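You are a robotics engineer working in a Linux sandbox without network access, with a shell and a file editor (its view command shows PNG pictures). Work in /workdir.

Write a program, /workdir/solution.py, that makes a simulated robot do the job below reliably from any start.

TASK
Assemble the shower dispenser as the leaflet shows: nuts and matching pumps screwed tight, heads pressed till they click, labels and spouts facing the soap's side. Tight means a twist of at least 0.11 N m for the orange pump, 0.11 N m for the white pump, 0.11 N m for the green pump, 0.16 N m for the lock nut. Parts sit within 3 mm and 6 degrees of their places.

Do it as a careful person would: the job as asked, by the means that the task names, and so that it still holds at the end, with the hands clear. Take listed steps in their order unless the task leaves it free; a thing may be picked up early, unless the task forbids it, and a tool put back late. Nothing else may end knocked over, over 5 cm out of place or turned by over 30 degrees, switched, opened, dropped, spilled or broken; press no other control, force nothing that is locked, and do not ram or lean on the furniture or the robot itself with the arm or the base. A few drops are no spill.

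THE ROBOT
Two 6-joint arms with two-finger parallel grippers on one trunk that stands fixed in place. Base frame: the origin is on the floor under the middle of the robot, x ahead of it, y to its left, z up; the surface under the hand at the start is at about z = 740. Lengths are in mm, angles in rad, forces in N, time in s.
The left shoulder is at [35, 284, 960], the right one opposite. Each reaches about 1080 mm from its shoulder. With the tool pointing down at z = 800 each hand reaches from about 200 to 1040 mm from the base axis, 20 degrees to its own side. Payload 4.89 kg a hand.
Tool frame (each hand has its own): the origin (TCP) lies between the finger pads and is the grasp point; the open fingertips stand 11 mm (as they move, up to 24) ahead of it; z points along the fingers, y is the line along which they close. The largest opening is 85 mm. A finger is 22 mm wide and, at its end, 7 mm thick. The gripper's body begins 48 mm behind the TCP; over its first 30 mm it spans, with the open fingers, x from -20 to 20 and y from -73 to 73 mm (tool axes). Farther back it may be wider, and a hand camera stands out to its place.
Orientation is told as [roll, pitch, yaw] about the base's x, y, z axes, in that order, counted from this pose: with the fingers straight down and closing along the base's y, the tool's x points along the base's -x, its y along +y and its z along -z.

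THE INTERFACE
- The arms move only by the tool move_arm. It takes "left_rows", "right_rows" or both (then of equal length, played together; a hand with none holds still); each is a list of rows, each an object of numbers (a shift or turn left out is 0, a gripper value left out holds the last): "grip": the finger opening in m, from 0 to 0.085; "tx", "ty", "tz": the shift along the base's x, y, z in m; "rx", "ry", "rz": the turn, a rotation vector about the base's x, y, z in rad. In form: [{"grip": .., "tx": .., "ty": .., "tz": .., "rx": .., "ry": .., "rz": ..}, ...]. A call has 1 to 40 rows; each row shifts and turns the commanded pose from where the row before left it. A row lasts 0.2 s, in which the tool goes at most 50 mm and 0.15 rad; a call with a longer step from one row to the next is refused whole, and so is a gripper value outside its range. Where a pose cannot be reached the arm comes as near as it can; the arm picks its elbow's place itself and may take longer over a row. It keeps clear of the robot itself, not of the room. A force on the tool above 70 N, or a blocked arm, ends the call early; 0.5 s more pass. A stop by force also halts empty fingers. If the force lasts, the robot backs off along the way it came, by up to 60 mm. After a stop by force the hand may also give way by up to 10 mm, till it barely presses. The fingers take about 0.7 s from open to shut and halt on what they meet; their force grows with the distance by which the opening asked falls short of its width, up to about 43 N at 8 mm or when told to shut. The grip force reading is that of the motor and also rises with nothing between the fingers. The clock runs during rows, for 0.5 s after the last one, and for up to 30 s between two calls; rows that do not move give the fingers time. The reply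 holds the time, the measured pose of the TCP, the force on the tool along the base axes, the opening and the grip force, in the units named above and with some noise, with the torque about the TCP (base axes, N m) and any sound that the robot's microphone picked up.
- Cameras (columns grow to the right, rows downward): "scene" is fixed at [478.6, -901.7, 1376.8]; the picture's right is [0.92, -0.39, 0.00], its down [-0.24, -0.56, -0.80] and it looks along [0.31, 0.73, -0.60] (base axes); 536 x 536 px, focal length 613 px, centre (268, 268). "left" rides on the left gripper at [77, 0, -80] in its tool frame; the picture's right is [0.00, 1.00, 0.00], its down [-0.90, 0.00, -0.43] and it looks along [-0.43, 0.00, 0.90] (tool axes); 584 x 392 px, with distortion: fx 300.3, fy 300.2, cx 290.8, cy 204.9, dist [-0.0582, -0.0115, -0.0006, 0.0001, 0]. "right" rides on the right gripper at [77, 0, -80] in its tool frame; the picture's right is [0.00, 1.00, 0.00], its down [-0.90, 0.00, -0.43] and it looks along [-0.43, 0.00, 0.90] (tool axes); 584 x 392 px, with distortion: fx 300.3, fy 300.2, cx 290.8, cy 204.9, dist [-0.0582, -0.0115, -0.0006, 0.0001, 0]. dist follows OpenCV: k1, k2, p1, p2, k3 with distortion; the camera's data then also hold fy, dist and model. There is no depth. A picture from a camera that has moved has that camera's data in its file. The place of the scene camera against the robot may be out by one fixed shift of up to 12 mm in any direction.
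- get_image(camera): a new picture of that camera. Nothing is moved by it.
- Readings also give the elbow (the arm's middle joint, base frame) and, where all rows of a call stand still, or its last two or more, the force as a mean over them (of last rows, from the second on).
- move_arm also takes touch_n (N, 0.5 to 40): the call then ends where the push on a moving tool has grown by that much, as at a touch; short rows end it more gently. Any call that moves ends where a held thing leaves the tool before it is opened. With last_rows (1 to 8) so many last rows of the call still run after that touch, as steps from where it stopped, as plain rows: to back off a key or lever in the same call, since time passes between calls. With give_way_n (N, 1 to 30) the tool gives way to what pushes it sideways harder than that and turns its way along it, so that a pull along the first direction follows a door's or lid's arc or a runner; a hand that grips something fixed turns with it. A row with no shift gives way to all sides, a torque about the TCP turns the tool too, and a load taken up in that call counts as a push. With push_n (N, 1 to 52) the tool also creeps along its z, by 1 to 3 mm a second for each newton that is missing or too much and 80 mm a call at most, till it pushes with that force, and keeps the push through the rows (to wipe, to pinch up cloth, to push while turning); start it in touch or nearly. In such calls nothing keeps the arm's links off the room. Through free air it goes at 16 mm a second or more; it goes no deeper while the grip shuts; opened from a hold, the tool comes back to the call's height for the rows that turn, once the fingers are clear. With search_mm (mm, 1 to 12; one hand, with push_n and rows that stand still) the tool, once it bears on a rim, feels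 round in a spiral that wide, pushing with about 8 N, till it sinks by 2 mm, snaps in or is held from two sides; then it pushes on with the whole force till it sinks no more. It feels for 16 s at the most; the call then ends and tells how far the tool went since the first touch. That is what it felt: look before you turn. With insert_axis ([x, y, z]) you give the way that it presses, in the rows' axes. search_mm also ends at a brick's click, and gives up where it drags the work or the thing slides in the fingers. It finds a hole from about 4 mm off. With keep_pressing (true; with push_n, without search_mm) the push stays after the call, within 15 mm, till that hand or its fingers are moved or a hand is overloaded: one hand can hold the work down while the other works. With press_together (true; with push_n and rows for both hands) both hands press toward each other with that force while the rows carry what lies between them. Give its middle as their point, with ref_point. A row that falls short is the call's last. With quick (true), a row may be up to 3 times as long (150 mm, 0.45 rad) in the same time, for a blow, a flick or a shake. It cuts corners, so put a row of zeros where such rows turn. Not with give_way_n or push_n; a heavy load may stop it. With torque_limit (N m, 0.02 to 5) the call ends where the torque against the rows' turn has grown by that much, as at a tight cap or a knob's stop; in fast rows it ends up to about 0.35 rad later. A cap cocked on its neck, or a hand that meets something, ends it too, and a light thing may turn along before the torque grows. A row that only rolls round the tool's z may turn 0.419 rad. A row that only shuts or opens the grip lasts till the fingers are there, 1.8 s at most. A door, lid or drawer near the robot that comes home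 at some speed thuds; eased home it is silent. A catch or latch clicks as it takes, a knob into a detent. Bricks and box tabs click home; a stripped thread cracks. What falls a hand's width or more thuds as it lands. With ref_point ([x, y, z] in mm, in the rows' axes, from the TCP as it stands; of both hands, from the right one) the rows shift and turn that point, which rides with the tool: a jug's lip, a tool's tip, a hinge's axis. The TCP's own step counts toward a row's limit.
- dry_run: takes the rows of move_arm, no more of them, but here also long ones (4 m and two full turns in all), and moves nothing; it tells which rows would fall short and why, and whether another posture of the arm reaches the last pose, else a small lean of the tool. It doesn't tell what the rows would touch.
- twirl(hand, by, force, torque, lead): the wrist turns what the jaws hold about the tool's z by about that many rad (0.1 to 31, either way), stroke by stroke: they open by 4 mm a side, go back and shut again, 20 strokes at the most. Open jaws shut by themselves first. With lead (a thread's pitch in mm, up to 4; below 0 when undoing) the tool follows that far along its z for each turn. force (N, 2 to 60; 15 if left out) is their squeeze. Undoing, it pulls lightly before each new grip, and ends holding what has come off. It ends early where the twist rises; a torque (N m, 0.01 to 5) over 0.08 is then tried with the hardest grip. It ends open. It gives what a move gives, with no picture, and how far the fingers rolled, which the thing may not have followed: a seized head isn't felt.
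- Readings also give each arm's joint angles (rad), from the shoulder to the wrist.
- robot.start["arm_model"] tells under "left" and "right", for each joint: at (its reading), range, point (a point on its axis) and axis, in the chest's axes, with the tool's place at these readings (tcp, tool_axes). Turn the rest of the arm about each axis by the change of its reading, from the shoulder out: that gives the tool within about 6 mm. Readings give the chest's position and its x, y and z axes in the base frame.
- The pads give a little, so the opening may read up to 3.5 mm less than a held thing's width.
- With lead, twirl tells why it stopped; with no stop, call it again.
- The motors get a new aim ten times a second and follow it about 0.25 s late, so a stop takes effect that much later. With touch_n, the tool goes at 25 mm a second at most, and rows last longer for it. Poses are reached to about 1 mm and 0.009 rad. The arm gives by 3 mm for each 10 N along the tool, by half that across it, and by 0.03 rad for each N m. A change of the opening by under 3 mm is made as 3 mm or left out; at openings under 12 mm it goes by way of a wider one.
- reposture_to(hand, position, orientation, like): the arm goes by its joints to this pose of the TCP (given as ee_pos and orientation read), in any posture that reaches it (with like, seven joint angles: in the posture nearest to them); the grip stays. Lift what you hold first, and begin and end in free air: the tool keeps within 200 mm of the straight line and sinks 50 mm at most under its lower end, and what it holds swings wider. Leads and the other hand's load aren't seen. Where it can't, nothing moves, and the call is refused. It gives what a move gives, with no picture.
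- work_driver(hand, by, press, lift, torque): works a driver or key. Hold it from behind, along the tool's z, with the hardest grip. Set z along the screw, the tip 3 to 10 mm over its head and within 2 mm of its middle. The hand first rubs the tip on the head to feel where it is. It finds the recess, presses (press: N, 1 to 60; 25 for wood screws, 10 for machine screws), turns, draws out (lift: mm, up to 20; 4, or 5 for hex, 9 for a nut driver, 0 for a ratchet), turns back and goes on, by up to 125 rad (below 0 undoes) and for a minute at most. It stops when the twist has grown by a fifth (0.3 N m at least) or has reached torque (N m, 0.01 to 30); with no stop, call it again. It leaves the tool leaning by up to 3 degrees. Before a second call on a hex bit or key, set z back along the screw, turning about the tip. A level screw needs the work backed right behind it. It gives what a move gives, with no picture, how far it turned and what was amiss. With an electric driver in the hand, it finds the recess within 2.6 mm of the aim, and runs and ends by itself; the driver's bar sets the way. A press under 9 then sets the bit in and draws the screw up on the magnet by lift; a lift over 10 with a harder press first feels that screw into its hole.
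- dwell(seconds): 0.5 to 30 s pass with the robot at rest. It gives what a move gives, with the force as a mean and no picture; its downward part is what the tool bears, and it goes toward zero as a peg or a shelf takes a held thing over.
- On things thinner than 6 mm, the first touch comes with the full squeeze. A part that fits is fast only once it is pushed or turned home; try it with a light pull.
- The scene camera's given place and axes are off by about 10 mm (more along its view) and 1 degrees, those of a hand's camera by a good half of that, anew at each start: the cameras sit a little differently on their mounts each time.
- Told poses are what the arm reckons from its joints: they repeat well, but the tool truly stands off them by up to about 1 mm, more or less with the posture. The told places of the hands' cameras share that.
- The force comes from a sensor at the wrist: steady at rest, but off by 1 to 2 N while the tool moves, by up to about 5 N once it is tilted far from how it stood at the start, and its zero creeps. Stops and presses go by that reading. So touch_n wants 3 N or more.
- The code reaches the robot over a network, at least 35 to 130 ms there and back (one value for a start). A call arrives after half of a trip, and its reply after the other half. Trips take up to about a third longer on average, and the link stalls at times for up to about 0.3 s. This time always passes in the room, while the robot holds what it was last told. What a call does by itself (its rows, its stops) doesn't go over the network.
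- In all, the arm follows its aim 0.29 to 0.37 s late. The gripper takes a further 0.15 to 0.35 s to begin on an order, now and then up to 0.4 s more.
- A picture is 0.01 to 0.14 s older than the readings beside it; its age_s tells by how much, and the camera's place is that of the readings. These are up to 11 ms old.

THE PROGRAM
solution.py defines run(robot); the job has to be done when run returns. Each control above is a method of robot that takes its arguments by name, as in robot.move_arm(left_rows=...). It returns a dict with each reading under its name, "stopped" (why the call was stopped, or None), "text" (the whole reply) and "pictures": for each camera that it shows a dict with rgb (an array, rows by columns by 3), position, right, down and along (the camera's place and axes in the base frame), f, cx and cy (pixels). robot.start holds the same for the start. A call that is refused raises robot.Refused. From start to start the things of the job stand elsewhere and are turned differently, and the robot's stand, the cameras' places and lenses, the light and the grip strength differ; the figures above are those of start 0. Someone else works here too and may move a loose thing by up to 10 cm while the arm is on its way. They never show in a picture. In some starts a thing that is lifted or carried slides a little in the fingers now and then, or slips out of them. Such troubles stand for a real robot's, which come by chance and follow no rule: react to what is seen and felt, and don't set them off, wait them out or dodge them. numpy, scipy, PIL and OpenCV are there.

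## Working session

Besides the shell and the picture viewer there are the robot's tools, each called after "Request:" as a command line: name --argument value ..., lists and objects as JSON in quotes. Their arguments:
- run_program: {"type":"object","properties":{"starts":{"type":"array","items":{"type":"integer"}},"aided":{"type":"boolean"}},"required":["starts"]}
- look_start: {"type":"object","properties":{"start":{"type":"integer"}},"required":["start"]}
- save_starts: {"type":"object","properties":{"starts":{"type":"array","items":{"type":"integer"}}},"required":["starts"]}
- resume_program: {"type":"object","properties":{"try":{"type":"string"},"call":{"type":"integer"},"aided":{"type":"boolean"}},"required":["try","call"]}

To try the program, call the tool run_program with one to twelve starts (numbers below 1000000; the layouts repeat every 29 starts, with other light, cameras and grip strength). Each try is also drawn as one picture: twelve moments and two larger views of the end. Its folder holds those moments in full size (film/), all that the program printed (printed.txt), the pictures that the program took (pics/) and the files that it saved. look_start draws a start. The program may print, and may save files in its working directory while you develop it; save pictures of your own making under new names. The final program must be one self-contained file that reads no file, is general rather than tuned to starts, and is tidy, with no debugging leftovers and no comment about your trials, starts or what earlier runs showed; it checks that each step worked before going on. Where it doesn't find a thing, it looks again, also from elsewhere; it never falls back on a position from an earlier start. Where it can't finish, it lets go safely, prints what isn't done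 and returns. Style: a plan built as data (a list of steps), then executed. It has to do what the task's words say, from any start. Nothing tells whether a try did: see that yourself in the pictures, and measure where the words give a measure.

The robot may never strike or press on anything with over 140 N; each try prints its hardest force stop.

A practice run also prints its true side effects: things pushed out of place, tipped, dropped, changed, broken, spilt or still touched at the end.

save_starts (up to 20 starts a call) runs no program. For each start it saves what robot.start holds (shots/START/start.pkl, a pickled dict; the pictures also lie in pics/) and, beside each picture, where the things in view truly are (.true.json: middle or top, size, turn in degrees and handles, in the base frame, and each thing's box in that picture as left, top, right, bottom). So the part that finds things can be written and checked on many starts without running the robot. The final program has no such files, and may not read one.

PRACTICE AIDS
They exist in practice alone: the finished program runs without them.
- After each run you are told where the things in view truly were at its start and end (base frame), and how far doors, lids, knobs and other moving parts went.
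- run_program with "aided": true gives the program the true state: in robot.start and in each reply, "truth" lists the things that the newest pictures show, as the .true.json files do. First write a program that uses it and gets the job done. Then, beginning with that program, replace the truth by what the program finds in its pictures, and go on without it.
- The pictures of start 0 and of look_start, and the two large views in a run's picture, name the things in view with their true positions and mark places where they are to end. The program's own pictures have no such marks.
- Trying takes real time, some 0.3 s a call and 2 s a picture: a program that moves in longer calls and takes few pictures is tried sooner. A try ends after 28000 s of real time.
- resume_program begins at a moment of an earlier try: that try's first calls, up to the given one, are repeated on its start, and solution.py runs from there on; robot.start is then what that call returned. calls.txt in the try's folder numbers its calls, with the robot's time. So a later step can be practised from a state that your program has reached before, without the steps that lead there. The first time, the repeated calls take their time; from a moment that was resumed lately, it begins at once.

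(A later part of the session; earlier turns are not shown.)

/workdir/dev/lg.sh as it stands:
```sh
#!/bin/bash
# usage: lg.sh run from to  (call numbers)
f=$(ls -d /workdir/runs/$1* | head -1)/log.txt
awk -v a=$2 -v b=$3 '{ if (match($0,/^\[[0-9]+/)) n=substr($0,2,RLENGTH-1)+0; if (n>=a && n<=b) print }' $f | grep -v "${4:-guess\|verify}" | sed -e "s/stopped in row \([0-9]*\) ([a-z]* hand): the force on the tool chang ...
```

Request:
run_program --starts '[152,162,149,163,166,158,168,145,146,148,150,151]'

```text
start 152: the program ran to its end; ended at 2010 s after 636 calls; force stops 0; side effects: none; picture: runs/026_start152/film.png
truly, at the start (base frame, mm): shower rack middle [871.0, -113.0, 803.0], turned -91.0 degrees; shampoo bottle middle [1024.0, -241.0, 803.0], turned -26.0 degrees; conditioner bottle middle [834.0, -552.0, 803.0], turned -52.0 degrees; body wash bottle middle [880.0, -367.0, 803.0], turned 67.0 degrees; lock bar middle [753.0, 114.0, 754.0], turned -90.0 degrees; teal soap dish middle [889.0, 142.0, 748.0], turned 22.0 degrees; pink soap middle [1003.0, -78.0, 751.0], turned -141.0 degrees; orange pump middle [713.0, -461.0, 754.0], turned -127.0 degrees; pump head middle [985.0, 22.0, 750.0], turned 4.0 degrees; white pump middle [751.0, -200.0, 754.0], turned 180.0 degrees; pump head middle [889.0, 220.0, 750.0], turned 9.0 degrees; green pump middle [975.0, -545.0, 754.0], turned -85.0 degrees; pump head middle [750.0, -72.0, 750.0], turned 68.0 degrees; lock nut middle [759.0, -133.0, 747.0], turned 171.0 degrees; lock nut middle [710.0, -297.0, 747.0], turned 87.0 degrees; bar rest middle [753.0, 114.0, 746.0], turned -90.0 degrees
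truly, at the end (base frame, mm): shower rack middle [805.0, -112.0, 803.0], turned -92.0 degrees; shampoo bottle middle [839.0, -41.0, 809.0], turned -94.0 degrees; conditioner bottle middle [837.0, -113.0, 809.0], turned -93.0 degrees; body wash bottle middle [835.0, -185.0, 809.0], turned -93.0 degrees; lock bar middle [838.0, -113.0, 849.0], turned -92.0 degrees; teal soap dish middle [770.0, -111.0, 754.0], turned 88.0 degrees; pink soap middle [772.0, -110.0, 761.0], turned -92.0 degrees; orange pump middle [839.0, -41.0, 844.0], turned 155.0 degrees; pump head middle [826.0, -184.0, 895.0], turned -92.0 degrees; white pump middle [837.0, -113.0, 844.0], turned -159.0 degrees; pump head middle [830.0, -41.0, 894.0], turned -93.0 degrees; green pump middle [835.0, -185.0, 844.0], turned -152.0 degrees; pump head middle [828.0, -113.0, 894.0], turned -92.0 degrees; lock nut middle [841.0, 13.0, 858.0], turned -5.0 degrees; lock nut middle [832.0, -239.0, 858.0], turned 106.0 degrees
[267] Mishap: the orange pump is not where it was
calls 636, real 2531s, cpu 89s

start 162: the program ran to its end; ended at 1483 s after 405 calls; force stops 0; side effects: none; picture: runs/026_start162/film.png
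truly, at the start (base frame, mm): shower rack middle [785.0, 49.0, 803.0], turned 91.0 degrees; shampoo bottle middle [908.0, -94.0, 803.0], turned -163.0 degrees; conditioner bottle middle [790.0, -178.0, 803.0], turned -39.0 degrees; body wash bottle middle [909.0, -180.0, 803.0], turned -109.0 degrees; lock bar middle [660.0, 282.0, 754.0], turned -89.0 degrees; teal soap dish middle [825.0, 335.0, 748.0], turned 27.0 degrees; pink soap middle [920.0, 80.0, 751.0], turned 89.0 degrees; orange pump middle [630.0, -55.0, 754.0], turned 32.0 degrees; pump head middle [926.0, 198.0, 750.0], turned -170.0 degrees; white pump middle [819.0, -367.0, 754.0], turned 100.0 degrees; pump head middle [787.0, 240.0, 750.0], turned 56.0 degrees; green pump middle [883.0, -303.0, 754.0], turned 133.0 degrees; pump head middle [649.0, 79.0, 750.0], turned 70.0 degrees; lock nut middle [642.0, 2.0, 747.0], turned 16.0 degrees; lock nut middle [610.0, -173.0, 747.0], turned -139.0 degrees; bar rest middle [660.0, 282.0, 746.0], turned -89.0 degrees
truly, at the end (base frame, mm): shower rack middle [751.0, 48.0, 803.0], turned 89.0 degrees; shampoo bottle middle [718.0, -25.0, 809.0], turned 89.0 degrees; conditioner bottle middle [719.0, 48.0, 809.0], turned 89.0 degrees; body wash bottle middle [720.0, 120.0, 809.0], turned 90.0 degrees; lock bar middle [719.0, 49.0, 849.0], turned -91.0 degrees; teal soap dish middle [786.0, 47.0, 754.0], turned -91.0 degrees; pink soap middle [787.0, 47.0, 761.0], turned -91.0 degrees; orange pump middle [718.0, -25.0, 844.0], turned -96.0 degrees; pump head middle [728.0, 47.0, 894.0], turned 89.0 degrees; white pump middle [719.0, 48.0, 844.0], turned 25.0 degrees; pump head middle [727.0, -25.0, 894.0], turned 90.0 degrees; green pump middle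 [720.0, 120.0, 844.0], turned 166.0 degrees; pump head middle [729.0, 120.0, 894.0], turned 89.0 degrees; lock nut middle [721.0, 174.0, 858.0], turned -42.0 degrees; lock nut middle [717.0, -78.0, 858.0], turned -133.0 degrees
calls 405, real 2065s, cpu 73s

start 149: the program ran to its end; ended at 1582 s after 490 calls; force stops 0; side effects: none; picture: runs/026_start149/film.png
truly, at the start (base frame, mm): shower rack middle [763.0, -115.0, 803.0], turned -90.0 degrees; shampoo bottle middle [928.0, -386.0, 803.0], turned -61.0 degrees; conditioner bottle middle [861.0, -501.0, 803.0], turned -77.0 degrees; body wash bottle middle [910.0, -244.0, 803.0], turned 6.0 degrees; lock bar middle [651.0, 131.0, 754.0], turned -84.0 degrees; teal soap dish middle [795.0, 151.0, 748.0], turned 82.0 degrees; pink soap middle [646.0, -82.0, 751.0], turned -167.0 degrees; orange pump middle [805.0, -363.0, 754.0], turned 115.0 degrees; pump head middle [879.0, -17.0, 750.0], turned 165.0 degrees; white pump middle [906.0, -314.0, 754.0], turned -135.0 degrees; pump head middle [899.0, 168.0, 750.0], turned -93.0 degrees; green pump middle [753.0, -371.0, 754.0], turned 64.0 degrees; pump head middle [899.0, 41.0, 750.0], turned 71.0 degrees; lock nut middle [876.0, -83.0, 747.0], turned -10.0 degrees; lock nut middle [925.0, -303.0, 747.0], turned -130.0 degrees; pump holder middle [694.0, -394.0, 777.0], turned -80.0 degrees
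truly, at the end (base frame, mm): shower rack middle [761.0, -114.0, 803.0], turned -90.0 degrees; shampoo bottle middle [793.0, -42.0, 809.0], turned -89.0 degrees; conditioner bottle middle [793.0, -114.0, 809.0], turned -88.0 degrees; body wash bottle middle [794.0, -186.0, 809.0], turned -89.0 degrees; lock bar middle [794.0, -115.0, 849.0], turned -90.0 degrees; teal soap dish middle [728.0, -114.0, 754.0], turned 90.0 degrees; pink soap middle [729.0, -114.0, 761.0], turned -89.0 degrees; orange pump middle [793.0, -42.0, 844.0], turned 169.0 degrees; pump head middle [784.0, -114.0, 894.0], turned -90.0 degrees; white pump middle [793.0, -114.0, 844.0], turned 137.0 degrees; pump head middle [784.0, -42.0, 894.0], turned -90.0 degrees; green pump middle [794.0, -186.0, 844.0], turned -60.0 degrees; pump head middle [785.0, -186.0, 894.0], turned -90.0 degrees; lock nut middle [793.0, 12.0, 858.0], turned 128.0 degrees; lock nut middle [794.0, -240.0, 858.0], turned -176.0 degrees
[415] Mishap: the soap is not where it was
calls 490, real 2115s, cpu 73s

start 163: the program ran to its end; ended at 1658 s after 497 calls; force stops 0; side effects: none; picture: runs/026_start163/film.png
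truly, at the start (base frame, mm): shower rack middle [763.0, -65.0, 803.0], turned -90.0 degrees; shampoo bottle middle [783.0, -499.0, 803.0], turned -93.0 degrees; conditioner bottle middle [678.0, -526.0, 803.0], turned -13.0 degrees; body wash bottle middle [902.0, -410.0, 803.0], turned 112.0 degrees; lock bar middle [649.0, 163.0, 754.0], turned -92.0 degrees; teal soap dish middle [910.0, 195.0, 748.0], turned 169.0 degrees; pink soap middle [782.0, 221.0, 751.0], turned 127.0 degrees; orange pump middle [803.0, -327.0, 754.0], turned -114.0 degrees; pump head middle [899.0, -108.0, 750.0], turned -156.0 degrees; white pump middle [819.0, -279.0, 752.0], turned 27.0 degrees; pump head middle [732.0, 128.0, 750.0], turned -84.0 degrees; green pump middle [643.0, -118.0, 754.0], turned -5.0 degrees; pump head middle [637.0, -40.0, 750.0], turned 80.0 degrees; lock nut middle [630.0, -336.0, 747.0], turned 82.0 degrees; lock nut middle [789.0, -386.0, 747.0], turned 58.0 degrees; bar rest middle [649.0, 163.0, 746.0], turned -92.0 degrees
truly, at the end (base frame, mm): shower rack middle [762.0, -65.0, 803.0], turned -90.0 degrees; shampoo bottle middle [795.0, 7.0, 809.0], turned -90.0 degrees; conditioner bottle middle [794.0, -65.0, 809.0], turned -91.0 degrees; body wash bottle middle [795.0, -137.0, 809.0], turned -90.0 degrees; lock bar middle [795.0, -65.0, 849.0], turned -90.0 degrees; teal soap dish middle [728.0, -66.0, 754.0], turned 90.0 degrees; pink soap middle [728.0, -65.0, 761.0], turned 90.0 degrees; orange pump middle [795.0, 7.0, 844.0], turned -77.0 degrees; pump head middle [786.0, -137.0, 894.0], turned -91.0 degrees; white pump middle [794.0, -65.0, 844.0], turned 168.0 degrees; pump head middle [786.0, 7.0, 894.0], turned -90.0 degrees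; green pump middle [795.0, -137.0, 844.0], turned 119.0 degrees; pump head middle [785.0, -65.0, 894.0], turned -90.0 degrees; lock nut middle [794.0, 61.0, 858.0], turned 94.0 degrees; lock nut middle [795.0, -191.0, 858.0], turned 68.0 degrees
[245] Mishap: the white pump is not where it was
calls 497, real 2173s, cpu 75s

start 166: the program ran to its end; ended at 1799 s after 567 calls; force stops 0; side effects: none; picture: runs/026_start166/film.png
truly, at the start (base frame, mm): shower rack middle [763.0, 35.0, 803.0], turned -90.0 degrees; shampoo bottle middle [641.0, -421.0, 803.0], turned -77.0 degrees; conditioner bottle middle [871.0, -374.0, 803.0], turned 80.0 degrees; body wash bottle middle [893.0, -243.0, 803.0], turned -99.0 degrees; lock bar middle [650.0, 270.0, 754.0], turned -86.0 degrees; teal soap dish middle [827.0, 358.0, 748.0], turned 26.0 degrees; pink soap middle [913.0, 72.0, 751.0], turned -155.0 degrees; orange pump middle [906.0, -89.0, 754.0], turned -135.0 degrees; pump head middle [948.0, -7.0, 750.0], turned 101.0 degrees; white pump middle [647.0, -290.0, 762.0], turned 120.0 degrees; pump head middle [879.0, 203.0, 750.0], turned 164.0 degrees; green pump middle [636.0, -172.0, 754.0], turned 53.0 degrees; pump head middle [802.0, 235.0, 750.0], turned 14.0 degrees; lock nut middle [618.0, -118.0, 747.0], turned 129.0 degrees; lock nut middle [778.0, -207.0, 747.0], turned -128.0 degrees; pump holder middle [695.0, -229.0, 777.0], turned -92.0 degrees
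truly, at the end (base frame, mm): shower rack middle [762.0, 35.0, 803.0], turned -90.0 degrees; shampoo bottle middle [794.0, 107.0, 809.0], turned -89.0 degrees; conditioner bottle middle [794.0, 35.0, 809.0], turned -91.0 degrees; body wash bottle middle [795.0, -37.0, 809.0], turned -90.0 degrees; lock bar middle [795.0, 35.0, 849.0], turned -90.0 degrees; teal soap dish middle [728.0, 35.0, 754.0], turned 90.0 degrees; pink soap middle [728.0, 34.0, 761.0], turned -90.0 degrees; orange pump middle [794.0, 107.0, 844.0], turned 55.0 degrees; pump head middle [786.0, -37.0, 894.0], turned -90.0 degrees; white pump middle [794.0, 35.0, 844.0], turned -41.0 degrees; pump head middle [785.0, 107.0, 894.0], turned -90.0 degrees; green pump middle [795.0, -37.0, 844.0], turned -179.0 degrees; pump head middle [785.0, 35.0, 894.0], turned -89.0 degrees; lock nut middle [794.0, 161.0, 858.0], turned 128.0 degrees; lock nut middle [795.0, -91.0, 858.0], turned -117.0 degrees
[177] Mishap: the fingers missed the nut
[322] Mishap: the white pump is not where it was
calls 567, real 2381s, cpu 83s

start 158: the program ran to its end; ended at 1893 s after 575 calls; force stops 0; side effects: none; picture: runs/026_start158/film.png
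truly, at the start (base frame, mm): shower rack middle [764.0, -69.0, 803.0], turned -90.0 degrees; shampoo bottle middle [785.0, -294.0, 803.0], turned -97.0 degrees; conditioner bottle middle [839.0, -523.0, 803.0], turned -74.0 degrees; body wash bottle middle [629.0, -169.0, 803.0], turned -20.0 degrees; lock bar middle [670.0, 157.0, 754.0], turned -90.0 degrees; teal soap dish middle [928.0, -29.0, 748.0], turned -48.0 degrees; pink soap middle [835.0, 248.0, 751.0], turned 50.0 degrees; orange pump middle [617.0, -336.0, 754.0], turned -129.0 degrees; pump head middle [897.0, 89.0, 750.0], turned -9.0 degrees; white pump middle [857.0, -327.0, 754.0], turned -175.0 degrees; pump head middle [852.0, 111.0, 750.0], turned -174.0 degrees; green pump middle [768.0, -426.0, 754.0], turned -69.0 degrees; pump head middle [740.0, 129.0, 750.0], turned -157.0 degrees; lock nut middle [920.0, -235.0, 747.0], turned 65.0 degrees; lock nut middle [627.0, -31.0, 747.0], turned 161.0 degrees; pump holder middle [692.0, -323.0, 777.0], turned -83.0 degrees
truly, at the end (base frame, mm): shower rack middle [764.0, -68.0, 803.0], turned -90.0 degrees; shampoo bottle middle [796.0, 3.0, 809.0], turned -89.0 degrees; conditioner bottle middle [796.0, -68.0, 809.0], turned -90.0 degrees; body wash bottle middle [796.0, -140.0, 809.0], turned -90.0 degrees; lock bar middle [796.0, -69.0, 849.0], turned -89.0 degrees; teal soap dish middle [731.0, -68.0, 754.0], turned -90.0 degrees; pink soap middle [731.0, -69.0, 761.0], turned 90.0 degrees; orange pump middle [796.0, 3.0, 844.0], turned 65.0 degrees; pump head middle [787.0, -68.0, 894.0], turned -90.0 degrees; white pump middle [796.0, -68.0, 844.0], turned 1.0 degrees; pump head middle [788.0, -140.0, 895.0], turned -89.0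 degrees; green pump middle [796.0, -140.0, 844.0], turned 75.0 degrees; pump head middle [787.0, 3.0, 894.0], turned -89.0 degrees; lock nut middle [797.0, -194.0, 858.0], turned 14.0 degrees; lock nut middle [795.0, 58.0, 858.0], turned 175.0 degrees
[105] Mishap: the green bottle does not go in
calls 575, real 2429s, cpu 81s

start 168: the program ran to its end; ended at 1963 s after 601 calls; force stops 0; side effects: none; picture: runs/026_start168/film.png
truly, at the start (base frame, mm): shower rack middle [763.0, -115.0, 803.0], turned -90.0 degrees; shampoo bottle middle [767.0, -596.0, 803.0], turned -102.0 degrees; conditioner bottle middle [793.0, -425.0, 803.0], turned -140.0 degrees; body wash bottle middle [938.0, -323.0, 803.0], turned 7.0 degrees; lock bar middle [665.0, 118.0, 754.0], turned -89.0 degrees; teal soap dish middle [895.0, 163.0, 748.0], turned 83.0 degrees; pink soap middle [747.0, 254.0, 751.0], turned -2.0 degrees; orange pump middle [882.0, -249.0, 754.0], turned -9.0 degrees; pump head middle [813.0, 166.0, 750.0], turned 96.0 degrees; white pump middle [821.0, -332.0, 755.0], turned -6.0 degrees; pump head middle [826.0, 111.0, 750.0], turned -89.0 degrees; green pump middle [912.0, -444.0, 754.0], turned -146.0 degrees; pump head middle [851.0, 255.0, 750.0], turned 116.0 degrees; lock nut middle [870.0, -71.0, 747.0], turned -24.0 degrees; lock nut middle [651.0, -179.0, 747.0], turned 28.0 degrees; bar rest middle [665.0, 118.0, 746.0], turned -89.0 degrees
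truly, at the end (base frame, mm): shower rack middle [762.0, -115.0, 803.0], turned -90.0 degrees; shampoo bottle middle [795.0, -44.0, 809.0], turned -90.0 degrees; conditioner bottle middle [794.0, -116.0, 809.0], turned -90.0 degrees; body wash bottle middle [795.0, -187.0, 809.0], turned -90.0 degrees; lock bar middle [795.0, -114.0, 849.0], turned -90.0 degrees; teal soap dish middle [728.0, -116.0, 754.0], turned 90.0 degrees; pink soap middle [728.0, -114.0, 761.0], turned -92.0 degrees; orange pump middle [795.0, -44.0, 844.0], turned 151.0 degrees; pump head middle [786.0, -187.0, 894.0], turned -90.0 degrees; white pump middle [794.0, -116.0, 844.0], turned -61.0 degrees; pump head middle [786.0, -44.0, 894.0], turned -91.0 degrees; green pump middle [795.0, -187.0, 844.0], turned 106.0 degrees; pump head middle [785.0, -115.0, 894.0], turned -91.0 degrees; lock nut middle [794.0, -241.0, 858.0], turned 160.0 degrees; lock nut middle [794.0, 11.0, 858.0], turned 33.0 degrees
[175] Mishap: the nut does not sit right
[239] Mishap: the nut does not sit right
calls 601, real 2508s, cpu 83s

start 145: the program ran to its end; ended at 1784 s after 528 calls; force stops 0; side effects: none; picture: runs/026_start145/film.png
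truly, at the start (base frame, mm): shower rack middle [781.0, -106.0, 803.0], turned -82.0 degrees; shampoo bottle middle [741.0, -596.0, 803.0], turned 176.0 degrees; conditioner bottle middle [841.0, -534.0, 803.0], turned 175.0 degrees; body wash bottle middle [792.0, -391.0, 803.0], turned -164.0 degrees; lock bar middle [662.0, 96.0, 754.0], turned -87.0 degrees; teal soap dish middle [856.0, 133.0, 748.0], turned -107.0 degrees; pink soap middle [766.0, 180.0, 751.0], turned -94.0 degrees; orange pump middle [790.0, -467.0, 754.0], turned 179.0 degrees; pump head middle [776.0, 275.0, 750.0], turned 79.0 degrees; white pump middle [889.0, -370.0, 754.0], turned -144.0 degrees; pump head middle [957.0, 153.0, 750.0], turned -133.0 degrees; green pump middle [639.0, -104.0, 754.0], turned 138.0 degrees; pump head middle [960.0, -83.0, 750.0], turned -150.0 degrees; lock nut middle [641.0, -273.0, 747.0], turned 53.0 degrees; lock nut middle [608.0, 12.0, 747.0], turned 89.0 degrees; bar rest middle [662.0, 96.0, 746.0], turned -87.0 degrees
truly, at the end (base frame, mm): shower rack middle [781.0, -106.0, 803.0], turned -82.0 degrees; shampoo bottle middle [802.0, -30.0, 809.0], turned -81.0 degrees; conditioner bottle middle [813.0, -102.0, 809.0], turned -82.0 degrees; body wash bottle middle [822.0, -173.0, 809.0], turned -81.0 degrees; lock bar middle [813.0, -101.0, 849.0], turned -82.0 degrees; teal soap dish middle [747.0, -111.0, 754.0], turned -82.0 degrees; pink soap middle [747.0, -109.0, 761.0], turned -82.0 degrees; orange pump middle [802.0, -30.0, 844.0], turned 160.0 degrees; pump head middle [793.0, -31.0, 894.0], turned -83.0 degrees; white pump middle [813.0, -102.0, 844.0], turned 160.0 degrees; pump head middle [804.0, -103.0, 894.0], turned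 -82.0 degrees; green pump middle [822.0, -173.0, 844.0], turned -81.0 degrees; pump head middle [814.0, -174.0, 894.0], turned -82.0 degrees; lock nut middle [829.0, -226.0, 858.0], turned 67.0 degrees; lock nut middle [795.0, 23.0, 858.0], turned 56.0 degrees
[82] Mishap: the orange bottle does not go in
calls 528, real 2313s, cpu 74s

start 146: the program ran to its end; ended at 1850 s after 636 calls; force stops 0; side effects: none; picture: runs/026_start146/film.png
truly, at the start (base frame, mm): shower rack middle [763.0, -115.0, 803.0], turned -90.0 degrees; shampoo bottle middle [862.0, -357.0, 803.0], turned 35.0 degrees; conditioner bottle middle [919.0, -225.0, 803.0], turned -27.0 degrees; body wash bottle middle [761.0, -556.0, 803.0], turned 69.0 degrees; lock bar middle [645.0, 75.0, 754.0], turned -93.0 degrees; teal soap dish middle [805.0, 234.0, 748.0], turned -142.0 degrees; pink soap middle [904.0, -115.0, 751.0], turned 70.0 degrees; orange pump middle [750.0, -426.0, 754.0], turned 178.0 degrees; pump head middle [724.0, 138.0, 750.0], turned 21.0 degrees; white pump middle [672.0, -143.0, 754.0], turned 23.0 degrees; pump head middle [887.0, -5.0, 750.0], turned 147.0 degrees; green pump middle [882.0, -529.0, 754.0], turned 38.0 degrees; pump head middle [900.0, 160.0, 750.0], turned -63.0 degrees; lock nut middle [835.0, 103.0, 747.0], turned -55.0 degrees; lock nut middle [628.0, -103.0, 747.0], turned 31.0 degrees; pump holder middle [707.0, -410.0, 777.0], turned -125.0 degrees
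truly, at the end (base frame, mm): shower rack middle [763.0, -115.0, 803.0], turned -90.0 degrees; shampoo bottle middle [795.0, -44.0, 809.0], turned -89.0 degrees; conditioner bottle middle [795.0, -116.0, 809.0], turned -90.0 degrees; body wash bottle middle [796.0, -188.0, 809.0], turned -90.0 degrees; lock bar middle [796.0, -116.0, 849.0], turned -90.0 degrees; teal soap dish middle [805.0, 234.0, 748.0], turned -142.0 degrees; pink soap middle [904.0, -115.0, 751.0], turned 70.0 degrees; orange pump middle [795.0, -44.0, 844.0], turned 19.0 degrees; pump head middle [724.0, 138.0, 750.0], turned 21.0 degrees; white pump middle [795.0, -116.0, 844.0], turned -84.0 degrees; pump head middle [887.0, -5.0, 750.0], turned 147.0 degrees; green pump middle [882.0, -529.0, 754.0], turned 38.0 degrees; pump head middle [900.0, 160.0, 750.0], turned -63.0 degrees; lock nut middle [795.0, 11.0, 858.0], turned -41.0 degrees; lock nut middle [794.0, -241.0, 858.0], turned 47.0 degrees
[248] Mishap: stopped in row 17 (right hand): the arm was blocked (forearm on something outside); the commanded pose is now the measured one
[303] Mishap: stopped in row 18 (right hand): the arm was blocked (forearm on something outside); the commanded pose is now the measured one
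[358] Mishap: stopped in row 17 (right hand): the arm was blocked (forearm on something outside); the commanded pose is now the measured one
[413] Mishap: stopped in row 17 (right hand): the arm was blocked (forearm on something outside); the commanded pose is now the measured one
[468] Mishap: stopped in row 22 (right hand): the arm was blocked (forearm on something outside); the commanded pose is now the measured one
[523] Mishap: stopped in row 17 (right hand): the arm was blocked (forearm on something outside); the commanded pose is now the measured one
[578] Mishap: stopped in row 17 (right hand): the arm was blocked (forearm on something outside); the commanded pose is now the measured one
[633] Mishap: stopped in row 18 (right hand): the arm was blocked (forearm on something outside); the commanded pose is now the measured one
[633] Giving up (too many mishaps). Not done: screw the green pump at x = 72 mm of the rack; press the head at x = -72 mm of the rack; press the head at x = 0 mm of the rack; press the head at x = 72 mm of the rack; lay the dish at x = 0 mm of the rack; lay the soap at x = 0 mm of the rack
calls 636, real 2258s, cpu 85s

start 148: the program ran to its end; ended at 1656 s after 500 calls; force stops 0; side effects: none; picture: runs/026_start148/film.png
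truly, at the start (base frame, mm): shower rack middle [763.0, 35.0, 803.0], turned -90.0 degrees; shampoo bottle middle [793.0, -248.0, 803.0], turned 16.0 degrees; conditioner bottle middle [906.0, -320.0, 803.0], turned -43.0 degrees; body wash bottle middle [693.0, -418.0, 803.0], turned -68.0 degrees; lock bar middle [656.0, 273.0, 754.0], turned -90.0 degrees; teal soap dish middle [845.0, 243.0, 748.0], turned 167.0 degrees; pink soap middle [909.0, 59.0, 751.0], turned -16.0 degrees; orange pump middle [616.0, -334.0, 755.0], turned 72.0 degrees; pump head middle [744.0, 233.0, 750.0], turned -80.0 degrees; white pump middle [663.0, -93.0, 754.0], turned -174.0 degrees; pump head middle [943.0, 248.0, 750.0], turned -160.0 degrees; green pump middle [932.0, -192.0, 754.0], turned -136.0 degrees; pump head middle [849.0, 333.0, 750.0], turned -46.0 degrees; lock nut middle [652.0, 49.0, 747.0], turned 121.0 degrees; lock nut middle [639.0, -6.0, 747.0], turned 85.0 degrees; pump holder middle [681.0, -270.0, 777.0], turned -99.0 degrees
truly, at the end (base frame, mm): shower rack middle [763.0, 35.0, 803.0], turned -90.0 degrees; shampoo bottle middle [795.0, 106.0, 809.0], turned -89.0 degrees; conditioner bottle middle [794.0, 35.0, 809.0], turned -89.0 degrees; body wash bottle middle [794.0, -37.0, 809.0], turned -90.0 degrees; lock bar middle [796.0, 35.0, 849.0], turned -90.0 degrees; teal soap dish middle [729.0, 35.0, 754.0], turned -90.0 degrees; pink soap middle [729.0, 34.0, 761.0], turned 91.0 degrees; orange pump middle [795.0, 106.0, 844.0], turned -179.0 degrees; pump head middle [785.0, -37.0, 894.0], turned -91.0 degrees; white pump middle [794.0, 35.0, 844.0], turned -81.0 degrees; pump head middle [786.0, 34.0, 894.0], turned -90.0 degrees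; green pump middle [794.0, -37.0, 844.0], turned -120.0 degrees; pump head middle [786.0, 107.0, 894.0], turned -91.0 degrees; lock nut middle [795.0, -91.0, 858.0], turned 128.0 degrees; lock nut middle [795.0, 161.0, 858.0], turned 150.0 degrees
[232] Mishap: the white pump is not where it was
calls 500, real 2235s, cpu 76s

start 150: the program ran to its end; ended at 1834 s after 577 calls; force stops 0; side effects: none; picture: runs/026_start150/film.png
truly, at the start (base frame, mm): shower rack middle [763.0, -15.0, 803.0], turned -90.0 degrees; shampoo bottle middle [734.0, -425.0, 803.0], turned 79.0 degrees; conditioner bottle middle [903.0, -453.0, 803.0], turned 19.0 degrees; body wash bottle middle [637.0, 20.0, 803.0], turned 15.0 degrees; lock bar middle [670.0, 207.0, 754.0], turned -90.0 degrees; teal soap dish middle [903.0, 262.0, 748.0], turned 131.0 degrees; pink soap middle [926.0, 3.0, 751.0], turned -148.0 degrees; orange pump middle [902.0, -284.0, 754.0], turned -93.0 degrees; pump head middle [818.0, 293.0, 750.0], turned 89.0 degrees; white pump middle [773.0, -358.0, 754.0], turned 133.0 degrees; pump head middle [902.0, 181.0, 750.0], turned 69.0 degrees; green pump middle [655.0, -79.0, 754.0], turned 129.0 degrees; pump head middle [906.0, 80.0, 750.0], turned 43.0 degrees; lock nut middle [867.0, -167.0, 747.0], turned 82.0 degrees; lock nut middle [635.0, -437.0, 747.0], turned 174.0 degrees; pump holder middle [698.0, -283.0, 777.0], turned -85.0 degrees
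truly, at the end (base frame, mm): shower rack middle [763.0, -15.0, 803.0], turned -90.0 degrees; shampoo bottle middle [795.0, 57.0, 809.0], turned -90.0 degrees; conditioner bottle middle [795.0, -16.0, 809.0], turned -90.0 degrees; body wash bottle middle [796.0, -87.0, 809.0], turned -90.0 degrees; lock bar middle [795.0, -15.0, 849.0], turned -90.0 degrees; teal soap dish middle [729.0, -15.0, 754.0], turned 90.0 degrees; pink soap middle [730.0, -16.0, 761.0], turned -89.0 degrees; orange pump middle [795.0, 57.0, 844.0], turned 79.0 degrees; pump head middle [786.0, 57.0, 894.0], turned -90.0 degrees; white pump middle [795.0, -16.0, 844.0], turned 15.0 degrees; pump head middle [787.0, -87.0, 894.0], turned -90.0 degrees; green pump middle [796.0, -87.0, 844.0], turned 54.0 degrees; pump head middle [786.0, -16.0, 894.0], turned -88.0 degrees; lock nut middle [795.0, -141.0, 858.0], turned -25.0 degrees; lock nut middle [795.0, 111.0, 858.0], turned -118.0 degrees
[268] Mishap: the green pump is not where it was
[482] Mishap: the soap does not sit right
calls 577, real 2358s, cpu 81s

start 151: the program ran to its end; ended at 1537 s after 436 calls; force stops 0; side effects: none; picture: runs/026_start151/film.png
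truly, at the start (base frame, mm): shower rack middle [770.0, 47.0, 803.0], turned -93.0 degrees; shampoo bottle middle [785.0, -167.0, 803.0], turned -51.0 degrees; conditioner bottle middle [894.0, -89.0, 803.0], turned -59.0 degrees; body wash bottle middle [869.0, -250.0, 803.0], turned -99.0 degrees; lock bar middle [666.0, 249.0, 754.0], turned -91.0 degrees; teal soap dish middle [864.0, 366.0, 748.0], turned 66.0 degrees; pink soap middle [907.0, 11.0, 751.0], turned -82.0 degrees; orange pump middle [877.0, -351.0, 754.0], turned -150.0 degrees; pump head middle [890.0, 104.0, 750.0], turned -171.0 degrees; white pump middle [732.0, -364.0, 754.0], turned -12.0 degrees; pump head middle [909.0, 281.0, 750.0], turned -28.0 degrees; green pump middle [624.0, -153.0, 754.0], turned -68.0 degrees; pump head middle [747.0, 329.0, 750.0], turned -23.0 degrees; lock nut middle [649.0, -413.0, 747.0], turned 108.0 degrees; lock nut middle [657.0, 56.0, 747.0], turned -23.0 degrees; pump holder middle [695.0, -245.0, 777.0], turned -90.0 degrees
truly, at the end (base frame, mm): shower rack middle [769.0, 47.0, 803.0], turned -93.0 degrees; shampoo bottle middle [805.0, 117.0, 809.0], turned -94.0 degrees; conditioner bottle middle [801.0, 45.0, 809.0], turned -94.0 degrees; body wash bottle middle [798.0, -27.0, 809.0], turned -93.0 degrees; lock bar middle [802.0, 46.0, 849.0], turned -93.0 degrees; teal soap dish middle [735.0, 48.0, 754.0], turned 87.0 degrees; pink soap middle [736.0, 48.0, 761.0], turned 88.0 degrees; orange pump middle [805.0, 117.0, 844.0], turned 61.0 degrees; pump head middle [789.0, -26.0, 894.0], turned -93.0 degrees; white pump middle [801.0, 45.0, 844.0], turned -163.0 degrees; pump head middle [793.0, 46.0, 895.0], turned -93.0 degrees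; green pump middle [798.0, -27.0, 844.0], turned 31.0 degrees; pump head middle [796.0, 118.0, 894.0], turned -94.0 degrees; lock nut middle [795.0, -80.0, 858.0], turned 62.0 degrees; lock nut middle [807.0, 171.0, 858.0], turned -14.0 degrees
calls 436, real 2089s, cpu 67s
```

```bash
cd /workdir; W=220 dev/lg.sh 026_start146 225 320; cat src/i_plan.py src/b_kin.py
```

```text
[226 906s] seen white pump [-0.49 -0.11 -0.22] [ 0. 0.02 -0. ] 0.91 apart 0.39 
[226 906s] measure rack 2 [ 0.62 -0.46 0. ] [ 0. 0. -0.] 0.91
[226 906s] mate [0.08 0.01 0. ] 0.67
[228 914s] feel touch27 0.39 0.12 18.55] [ 0.4 -2.6 2.1]
[228 914s] lowered [ 0.3 0.05 15.55]
[234 924s] measure rack 2 [-0.42 0.4 0. ] [ 0. 0. -0.] 0.83
[236 928s] feel None [ 0.23 -0.04 -0.04] [0.3 0.2 0.4]
[237 929s] gripped white pump 28.1 [0.2 0.5 0.4] [-0.19 0.14 -0.26]
[238 930s] feel touch4[0.23 0.06 9.26] [0.2 0.5 0.7]
[239 995s] twirl {'hand': 'right', 'by': 29.50985270911844, 'force': 15, 'torque': 0.16, 'lead': 3.6} -> [795.0, -115.4, 891.9] [-0.007, 0.007, -2.368] 41.9 {'fingers rolled': 17.279, 'strokes': 7}
[239 995s] twirled 8.56
[240 1034s] twirl {'hand': 'right', 'by': 16.94348209475919, 'force': 15, 'torque': 0.16, 'lead': 3.6} -> [794.9, -115.3, 888.9] [-0.004, 0.012, -1.335] 42.5 {'fingers rolled': 5.341, 'strokes': 4, 'stopped': 'the twist 
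[240 1034s] twirled 5.56
[245 1042s] measure rack 2 [-0.03 0.1 0. ] [ 0. 0. -0.] 0.93
[245 1042s] inspect white pump 2 [ 0.18 -0.48 0.51] [-0. 0. 0.] 0.89
[245 1042s] ===== screw screw the green pump at x = 72 mm of the rack
[245 1042s] take green pump right tilts 0.78 0.79 width 28.4 to [ 795. -187. 866.]
[248 1053s] move_arm {} -> [822.7, -582.2, 847.8] [-0.033, -0.789, 0.703] 42.5 {'stopped': 'stopped in row 17 (right hand): the arm was blocked (forearm on something outside); the commanded pose is now the measured one'}
Mishap: stopped in row 17 (right hand): the arm was blocked (forearm on something outside); the commanded pose is now the measured one
[299 1145s] take green pump right tilts 0.78 0.79 width 28.4 to [ 794. -187. 866.]
[303 1166s] move_arm {} -> [822.5, -582.5, 847.3] [-0.031, -0.787, 0.704] 42.5 {'stopped': 'stopped in row 18 (right hand): the arm was blocked (forearm on something outside); the commanded pose is now the measured one'}
Mishap: stopped in row 18 (right hand): the arm was blocked (forearm on something outside); the commanded pose is now the measured one


# ---------------------------------------------------------------- choosing paths and grasps

STANDOFF = 65.0  # from how far the fingers go straight at a thing
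RISE = 25.0  # how far a thing is lifted straight up


def route(world, hand, goal, opening=0.0, room=-1.0):
    """The lowest clear path to the goal: up, across and down. None if there is none, or too little room there."""
    start, arm, load = hand.aim, hand.arm, hand.load

    def gaps(poses):
        spheres, fine = hand.spheres(poses, max(opening, hand.opening))
        if load:
            spheres = np.concatenate([spheres, carry_spheres(poses @ load.hold, load.thing.kind.shape.spheres)], 1)
        return np.where(fine, np.minimum(world.gaps(spheres), heights(spheres)), -np.inf)

    def climb(pose, level):
        return [arm.within_reach(step) for step in line(pose, shift(z=max(level - pose[2, 3], 0)) @ pose, 15)]

    ends = gaps(np.array([arm.within_reach(start), goal]))
    if ends[1] < room:
        return None
    least_up, least_down = np.minimum(ends - 1, 3)
    sideways = [turn(z=angle)[:3, 0] * 50 for angle in np.radians(range(0, 360, 45))]
    for aside in [np.zeros(3), -50 * start[:3, 2], *sideways]:
        out = line(start, shift(*aside) @ start, 10) if aside.any() else [arm.within_reach(start)]
        for rise in (0, 30, 60, 90, 120, 160, 200, 260):
            level = min(start[2, 3], goal[2, 3]) + rise
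            up, down = out + climb(out[-1], level), [goal] + climb(goal, level)
            across = arm.sweep(up[-1], down[-1])
            if (gaps(np.array(up[-1:] + across)).min() > 18 and gaps(np.array(up)).min() > least_up
                    and gaps(np.array(down)).min() > least_down):
                return up + up[-1:] + across + down[::-1]
    return None


def tool_pose(x, y, z, yaw=0.0, pitch=0.0):
    return shift(x, y, z) @ turn(z=yaw) @ turn(y=pitch) @ DOWN


def vantages(world, point, outward):
    """Poses of the tool from which its camera sees the point on a face that looks this way, the best first."""
    found = []
    for away, yaw, pitch in itertools.product((210, 290), np.radians(range(0, 360, 30)), (-0.3, 0, 0.3, 0.6)):
        camera = tool_pose(*point, yaw, pitch) @ shift(*-away * unit([-0.35, 0, 0.94]))
        facing = unit(camera[:3, 3] - point) @ outward
        if facing > 0.3 and unhidden(camera[:3, 3], np.array([point]), world.bodies())[0]:
            found.append((away / 500 + abs(facing - 0.65), camera @ shift(*-CAMERA)))
    return [pose for _, pose in sorted(found, key=lambda pair: pair[0])]


@dataclass(eq=False)
class Way:
    """Which hand takes a thing how, and to which pose."""
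    hand: Hand
    grasp: Grasp
    goal: np.ndarray


def possible(costs):
    return bool(np.isfinite(costs).any())


def cheapest(hands, thing, costs, poses):
    """The way that costs least, or None."""
    pose, hand, grasp = np.unravel_index(costs.argmin(), costs.shape)
    return Way(hands[hand], thing.kind.grasps[grasp], poses[pose]) if possible(costs) else None


def tilts_of(poses):
    return np.arccos(np.clip(-poses[..., 2, 2], -1, 1))


def alike(kind, pose):
    return np.array([pose @ turn(z=2 * np.pi * step / kind.turns) for step in range(kind.turns)])


def grasp_costs(world, hands, thing, poses, rise, least_room, most_tilt, wanted=True):
    """What it costs to hold the thing, by pose, hand and grasp; infinite where it can't be done.

    The hand needs room to come straight at the thing, to close or open, and to rise with it.
    """
    grasps = thing.kind.grasps
    tools = np.array(poses)[:, None] @ np.array([grasp.pose for grasp in grasps])
    widths = np.array([grasp.width for grasp in grasps])
    costs = np.full((len(poses), len(hands), len(grasps)), np.inf)
    wanted = np.broadcast_to(wanted, costs.shape)
    for (number, hand), sample in itertools.product(enumerate(hands), {g.width: g for g in grasps}.values()):
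        chosen = wanted[:, number] & (widths == sample.width) & (tilts_of(tools) < most_tilt)
        chosen &= abs(tools[..., 2, 1]) < 0.3
        room = np.full(chosen.shape, np.inf)
        stations = [(shift(z=up) @ tools, sample.width) for up in (0, rise, rise / 2)]
        stations += [(tools @ shift(z=-back), sample.wide) for back in np.linspace(0, STANDOFF, 4)]
        for station, opening in stations:
            if chosen.any():
                spheres, fine = hand.spheres(station[chosen], opening)
                fine &= heights(spheres) > 1.2
                gaps = np.full(len(fine), -1.0)
                gaps[fine] = world.gaps(spheres[fine], thing)
                room[chosen] = np.minimum(room[chosen], gaps)
                chosen &= room > least_room
        roll = hand.arm.joints(tools[chosen])[0][:, 5]
        costs[:, number][chosen] = tilts_of(tools[chosen]) ** 2 + 0.01 * roll ** 2 + 2 / (0.5 + room[chosen])
    return costs + [grasp.cost for grasp in grasps]


def taking_costs(world, hands, thing):
    """The costs of taking the thing from where it lies. Nothing may lie over it."""
    lifted = np.array([shift(z=up) @ thing.pose for up in np.linspace(0, RISE, 6)])
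    gaps = world.gaps(carry_spheres(lifted, thing.kind.shape.spheres), thing)
    free = thing.seat is not None or gaps.min() > min(gaps[0] - 2.5, 3)
    return grasp_costs(world, hands, thing, [thing.pose], RISE, 0.3, 1.1, free)


def seating_costs(world, hands, thing, seat):
    """The costs of setting the thing on each of the poses that are as good as this seat."""
    kind = thing.kind
    poses = shift(z=kind.perch + kind.drop) @ alike(kind, seat)
    return grasp_costs(world, hands, thing, poses, kind.entry, 0.3, kind.lean, [grasp.seats for grasp in kind.grasps])


def upright_way(world, hands, thing):
    """The best way to hold a mounted thing along its axis."""
    poses = alike(thing.kind, thing.pose)
    return cheapest(hands, thing, grasp_costs(world, hands, thing, poses, 0, 0.3, 0.02), poses)


def free_spots(world, hands, thing):
    """Places on the table with room round them, those first that both hands reach with ease."""
    hull = ConvexHull(world.table)
    axes = [np.arange(low, high, 20) for low, high in zip(hull.min_bound, hull.max_bound)]
    spots = np.stack(np.meshgrid(*axes), -1).reshape(-1, 2)
    spots = spots[(spots @ hull.equations[:, :2].T + hull.equations[:, 2]).max(1) < -25]
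    radius = thing.kind.shape.high[1] + 20
    room = world.gaps(np.array([[(x, y, TABLE + z, radius) for z in (10, 60)] for x, y in spots]), thing)
    reach = np.max([np.linalg.norm(spots - hand.arm.base[:2], axis=1) for hand in hands], 0)
    chosen = []
    for spot in spots[room > 0][np.argsort((reach - 4 * room)[room > 0])]:
        if all(np.linalg.norm(spot - other) > 35 for other in chosen):
            chosen.append(spot)
    return chosen[:30]


def stopover(world, hands, thing, taking, onward=None):
    """A way to a free spot on the table from which the thing can be taken on.

    `taking` and `onward` are the costs of each hand and grasp before and after the stopover.
    """
    kind = thing.kind
    rest = kind.rests[-1 if kind.name == "bar" else 0]
    onward = np.zeros(taking.shape) if onward is None else onward
    for spot in free_spots(world, hands, thing) if possible(taking) else ():
        poses = np.array([shift(*spot, TABLE) @ turn(z=np.radians(yaw)) @ rest for yaw in range(0, 360, 30)])
        clear = world.gaps(carry_spheres(poses, kind.shape.spheres), thing) > 15
        wanted = clear[:, None, None] & (np.isfinite(taking) | np.isfinite(onward))
        halting = grasp_costs(world, hands, thing, poses, RISE, 4, 1.1, wanted)
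        way = cheapest(hands, thing, taking + halting + (halting + onward).min((1, 2), keepdims=True), poses)
        if way:
            return way
    return None


def fewest(things, enough):
    """The first smallest set of up to two of these things that is enough, or None."""
    sets = (group for size in range(3) for group in itertools.combinations(things, size))
    return next((list(group) for group in sets if enough(group)), None)


def hinderers(world, thing, point, costs):
    """The loose things round the point that have to go for the costs to be finite; None if that won't help."""
    near = sorted((other for other in world.loose() if other is not thing and np.linalg.norm(other.middle - point) < 200),
                  key=lambda other: np.linalg.norm(other.middle - point))
    if not possible(costs(world.changed(without=near))):
        return None
    return fewest(near, lambda group: possible(costs(world.changed(without=group))))


# ---------------------------------------------------------------- the arms' kinematics

class Kinematics:
    """One arm with its elbow up. Its joints: heading, shoulder, elbow, pitch, swing, roll."""

    def __init__(self, model, chest):
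        points = np.array(model["point"]) + chest
        lateral = unit(model["axis"][1])
        self.base = points[0]
        self.offset = (points[5] - points[0]) @ lateral
        self.upper_offset = (points[1] - points[0]) @ lateral
        self.fore_offset = (points[3] - points[0]) @ lateral
        self.upper = np.linalg.norm(np.cross(points[3] - points[1], lateral))
        self.fore = np.linalg.norm(np.cross(points[4] - points[3], lateral))
        wrist = np.array(model["axis"][5])
        self.link = abs((points[6] - points[5]) @ wrist)
        self.hand = np.linalg.norm(np.cross(np.array(model["tcp"]) + chest - points[5], wrist))
        self.roll_limit = model["range"][6][1] - 0.08

    def joints(self, poses):
        """Joint angles for a stack of tool poses, and which poses are well within reach."""
        poses = np.asarray(poses).reshape(-1, 4, 4)
        along = poses[:, :3, 2]
        wrist = poses[:, :3, 3] - self.hand * along - self.base
        radius = np.sqrt(np.maximum(wrist[:, 0] ** 2 + wrist[:, 1] ** 2 - self.offset ** 2, 1.0))
        heading = np.arctan2(wrist[:, 1], wrist[:, 0]) - np.arctan2(self.offset, radius)
        forward, lateral = self._plane(heading)
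        link = unit(np.cross(along, lateral))
        pitch = np.arctan2(link[:, 2], (link * forward).sum(1))
        swing = np.arcsin(np.clip((along * lateral).sum(1), -1, 1))
        out, up = radius - self.link * np.cos(pitch), wrist[:, 2] - self.link * np.sin(pitch)
        cosine = (out ** 2 + up ** 2 - self.upper ** 2 - self.fore ** 2) / (2 * self.upper * self.fore)
        elbow = np.arccos(np.clip(cosine, -1, 1))
        shoulder = np.arctan2(out, up) - np.arctan2(self.fore * np.sin(elbow),
                                                    self.upper + self.fore * np.cos(elbow))
        roll = np.arctan2((poses[:, :3, 1] * link).sum(1), -(poses[:, :3, 0] * link).sum(1))
        fine = ((elbow > 0.22) & (elbow < 2.65) & (abs(swing) < 1.15) & (abs(roll) < self.roll_limit)
                & (pitch > -1.0) & (pitch < 1.5))
        return np.stack([heading, shoulder, elbow, pitch, swing, roll], 1), fine

    def poses(self, joints):
        return self._chain(joints)[0]

    def within_reach(self, pose):
        """The pose, rolled back and drawn toward the arm's base as far as it takes."""
        roll = self.joints(pose)[0][0, 5]
        pose = pose @ turn(z=np.clip(roll, 0.02 - self.roll_limit, self.roll_limit - 0.02) - roll)
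        inward = unit((self.base - pose[:3, 3]) * (1, 1, 0))
        tries = [shift(*inward * step) @ pose for step in range(0, 200, 4)]
        return tries[self.joints(tries)[1].argmax()]

    def sweep(self, start, end):
        """Poses from start (left out) to end, a row apart, along which all joints turn evenly."""
        ends = self.joints([start, end])[0]
        path = self.poses(np.linspace(*ends, 41))
        moves = np.linalg.norm(np.diff(path[:, :3, 3], axis=0), axis=1)
        turns = [np.linalg.norm(rotation_between(a, b)) for a, b in zip(path, path[1:])]
        count = int(np.ceil(40 * max(moves.max() / 40, max(turns) / 0.135)))
        return list(self.poses(np.linspace(*ends, max(count, 1) + 1))[1:-1]) + [end]

    def bulk(self, joints):
        """Spheres that cover the arm from shoulder to flange: centres per posture, and radii."""
        _, ends = self._chain(joints)
        centres, radii = [], []
        for start, end, radius, count in ends:
            for share in np.linspace(0, 1, count):
                centres.append(start + (end - start) * share)
                radii.append(radius)
        return np.stack(centres, 1), np.array(radii)

    @staticmethod
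    def _plane(heading):
        cos, sin, zero = np.cos(heading), np.sin(heading), np.zeros_like(heading)
        return np.stack([cos, sin, zero], 1), np.stack([-sin, cos, zero], 1)

    def _chain(self, joints):
        heading, shoulder, elbow, pitch, swing, roll = np.asarray(joints).reshape(-1, 6).T
        forward, lateral = self._plane(heading)

        def sloped(angle):
            return forward * np.sin(angle)[:, None] + UP * np.cos(angle)[:, None]

        knee = self.base + self.upper * sloped(shoulder)
        tip = knee + self.fore * sloped(shoulder + elbow)
        link = sloped(np.pi / 2 - pitch)
        wrist = tip + self.offset * lateral + self.link * link
        along = np.cross(lateral, link) * np.cos(swing)[:, None] + lateral * np.sin(swing)[:, None]
        side = np.cross(link, along)
        poses = np.tile(np.eye(4), (len(heading), 1, 1))
        poses[:, :3, 1] = side * np.cos(roll)[:, None] + link * np.sin(roll)[:, None]
        poses[:, :3, 2] = along
        poses[:, :3, 0] = np.cross(poses[:, :3, 1], along)
        poses[:, :3, 3] = wrist + self.hand * along
        inward = np.sign(self.offset) * lateral
        upper, fore, outer = (lateral * o for o in (self.upper_offset, self.fore_offset, self.offset))
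        return poses, [(self.base + upper, knee + upper, 62, 7), (knee + fore, tip + fore, 48, 8),
                       (tip + fore - 25 * inward, tip + outer, 46, 4),
                       (tip + outer - 25 * link, wrist, 46, 4), (wrist - 25 * along, wrist + 100 * along, 45, 5)]
```

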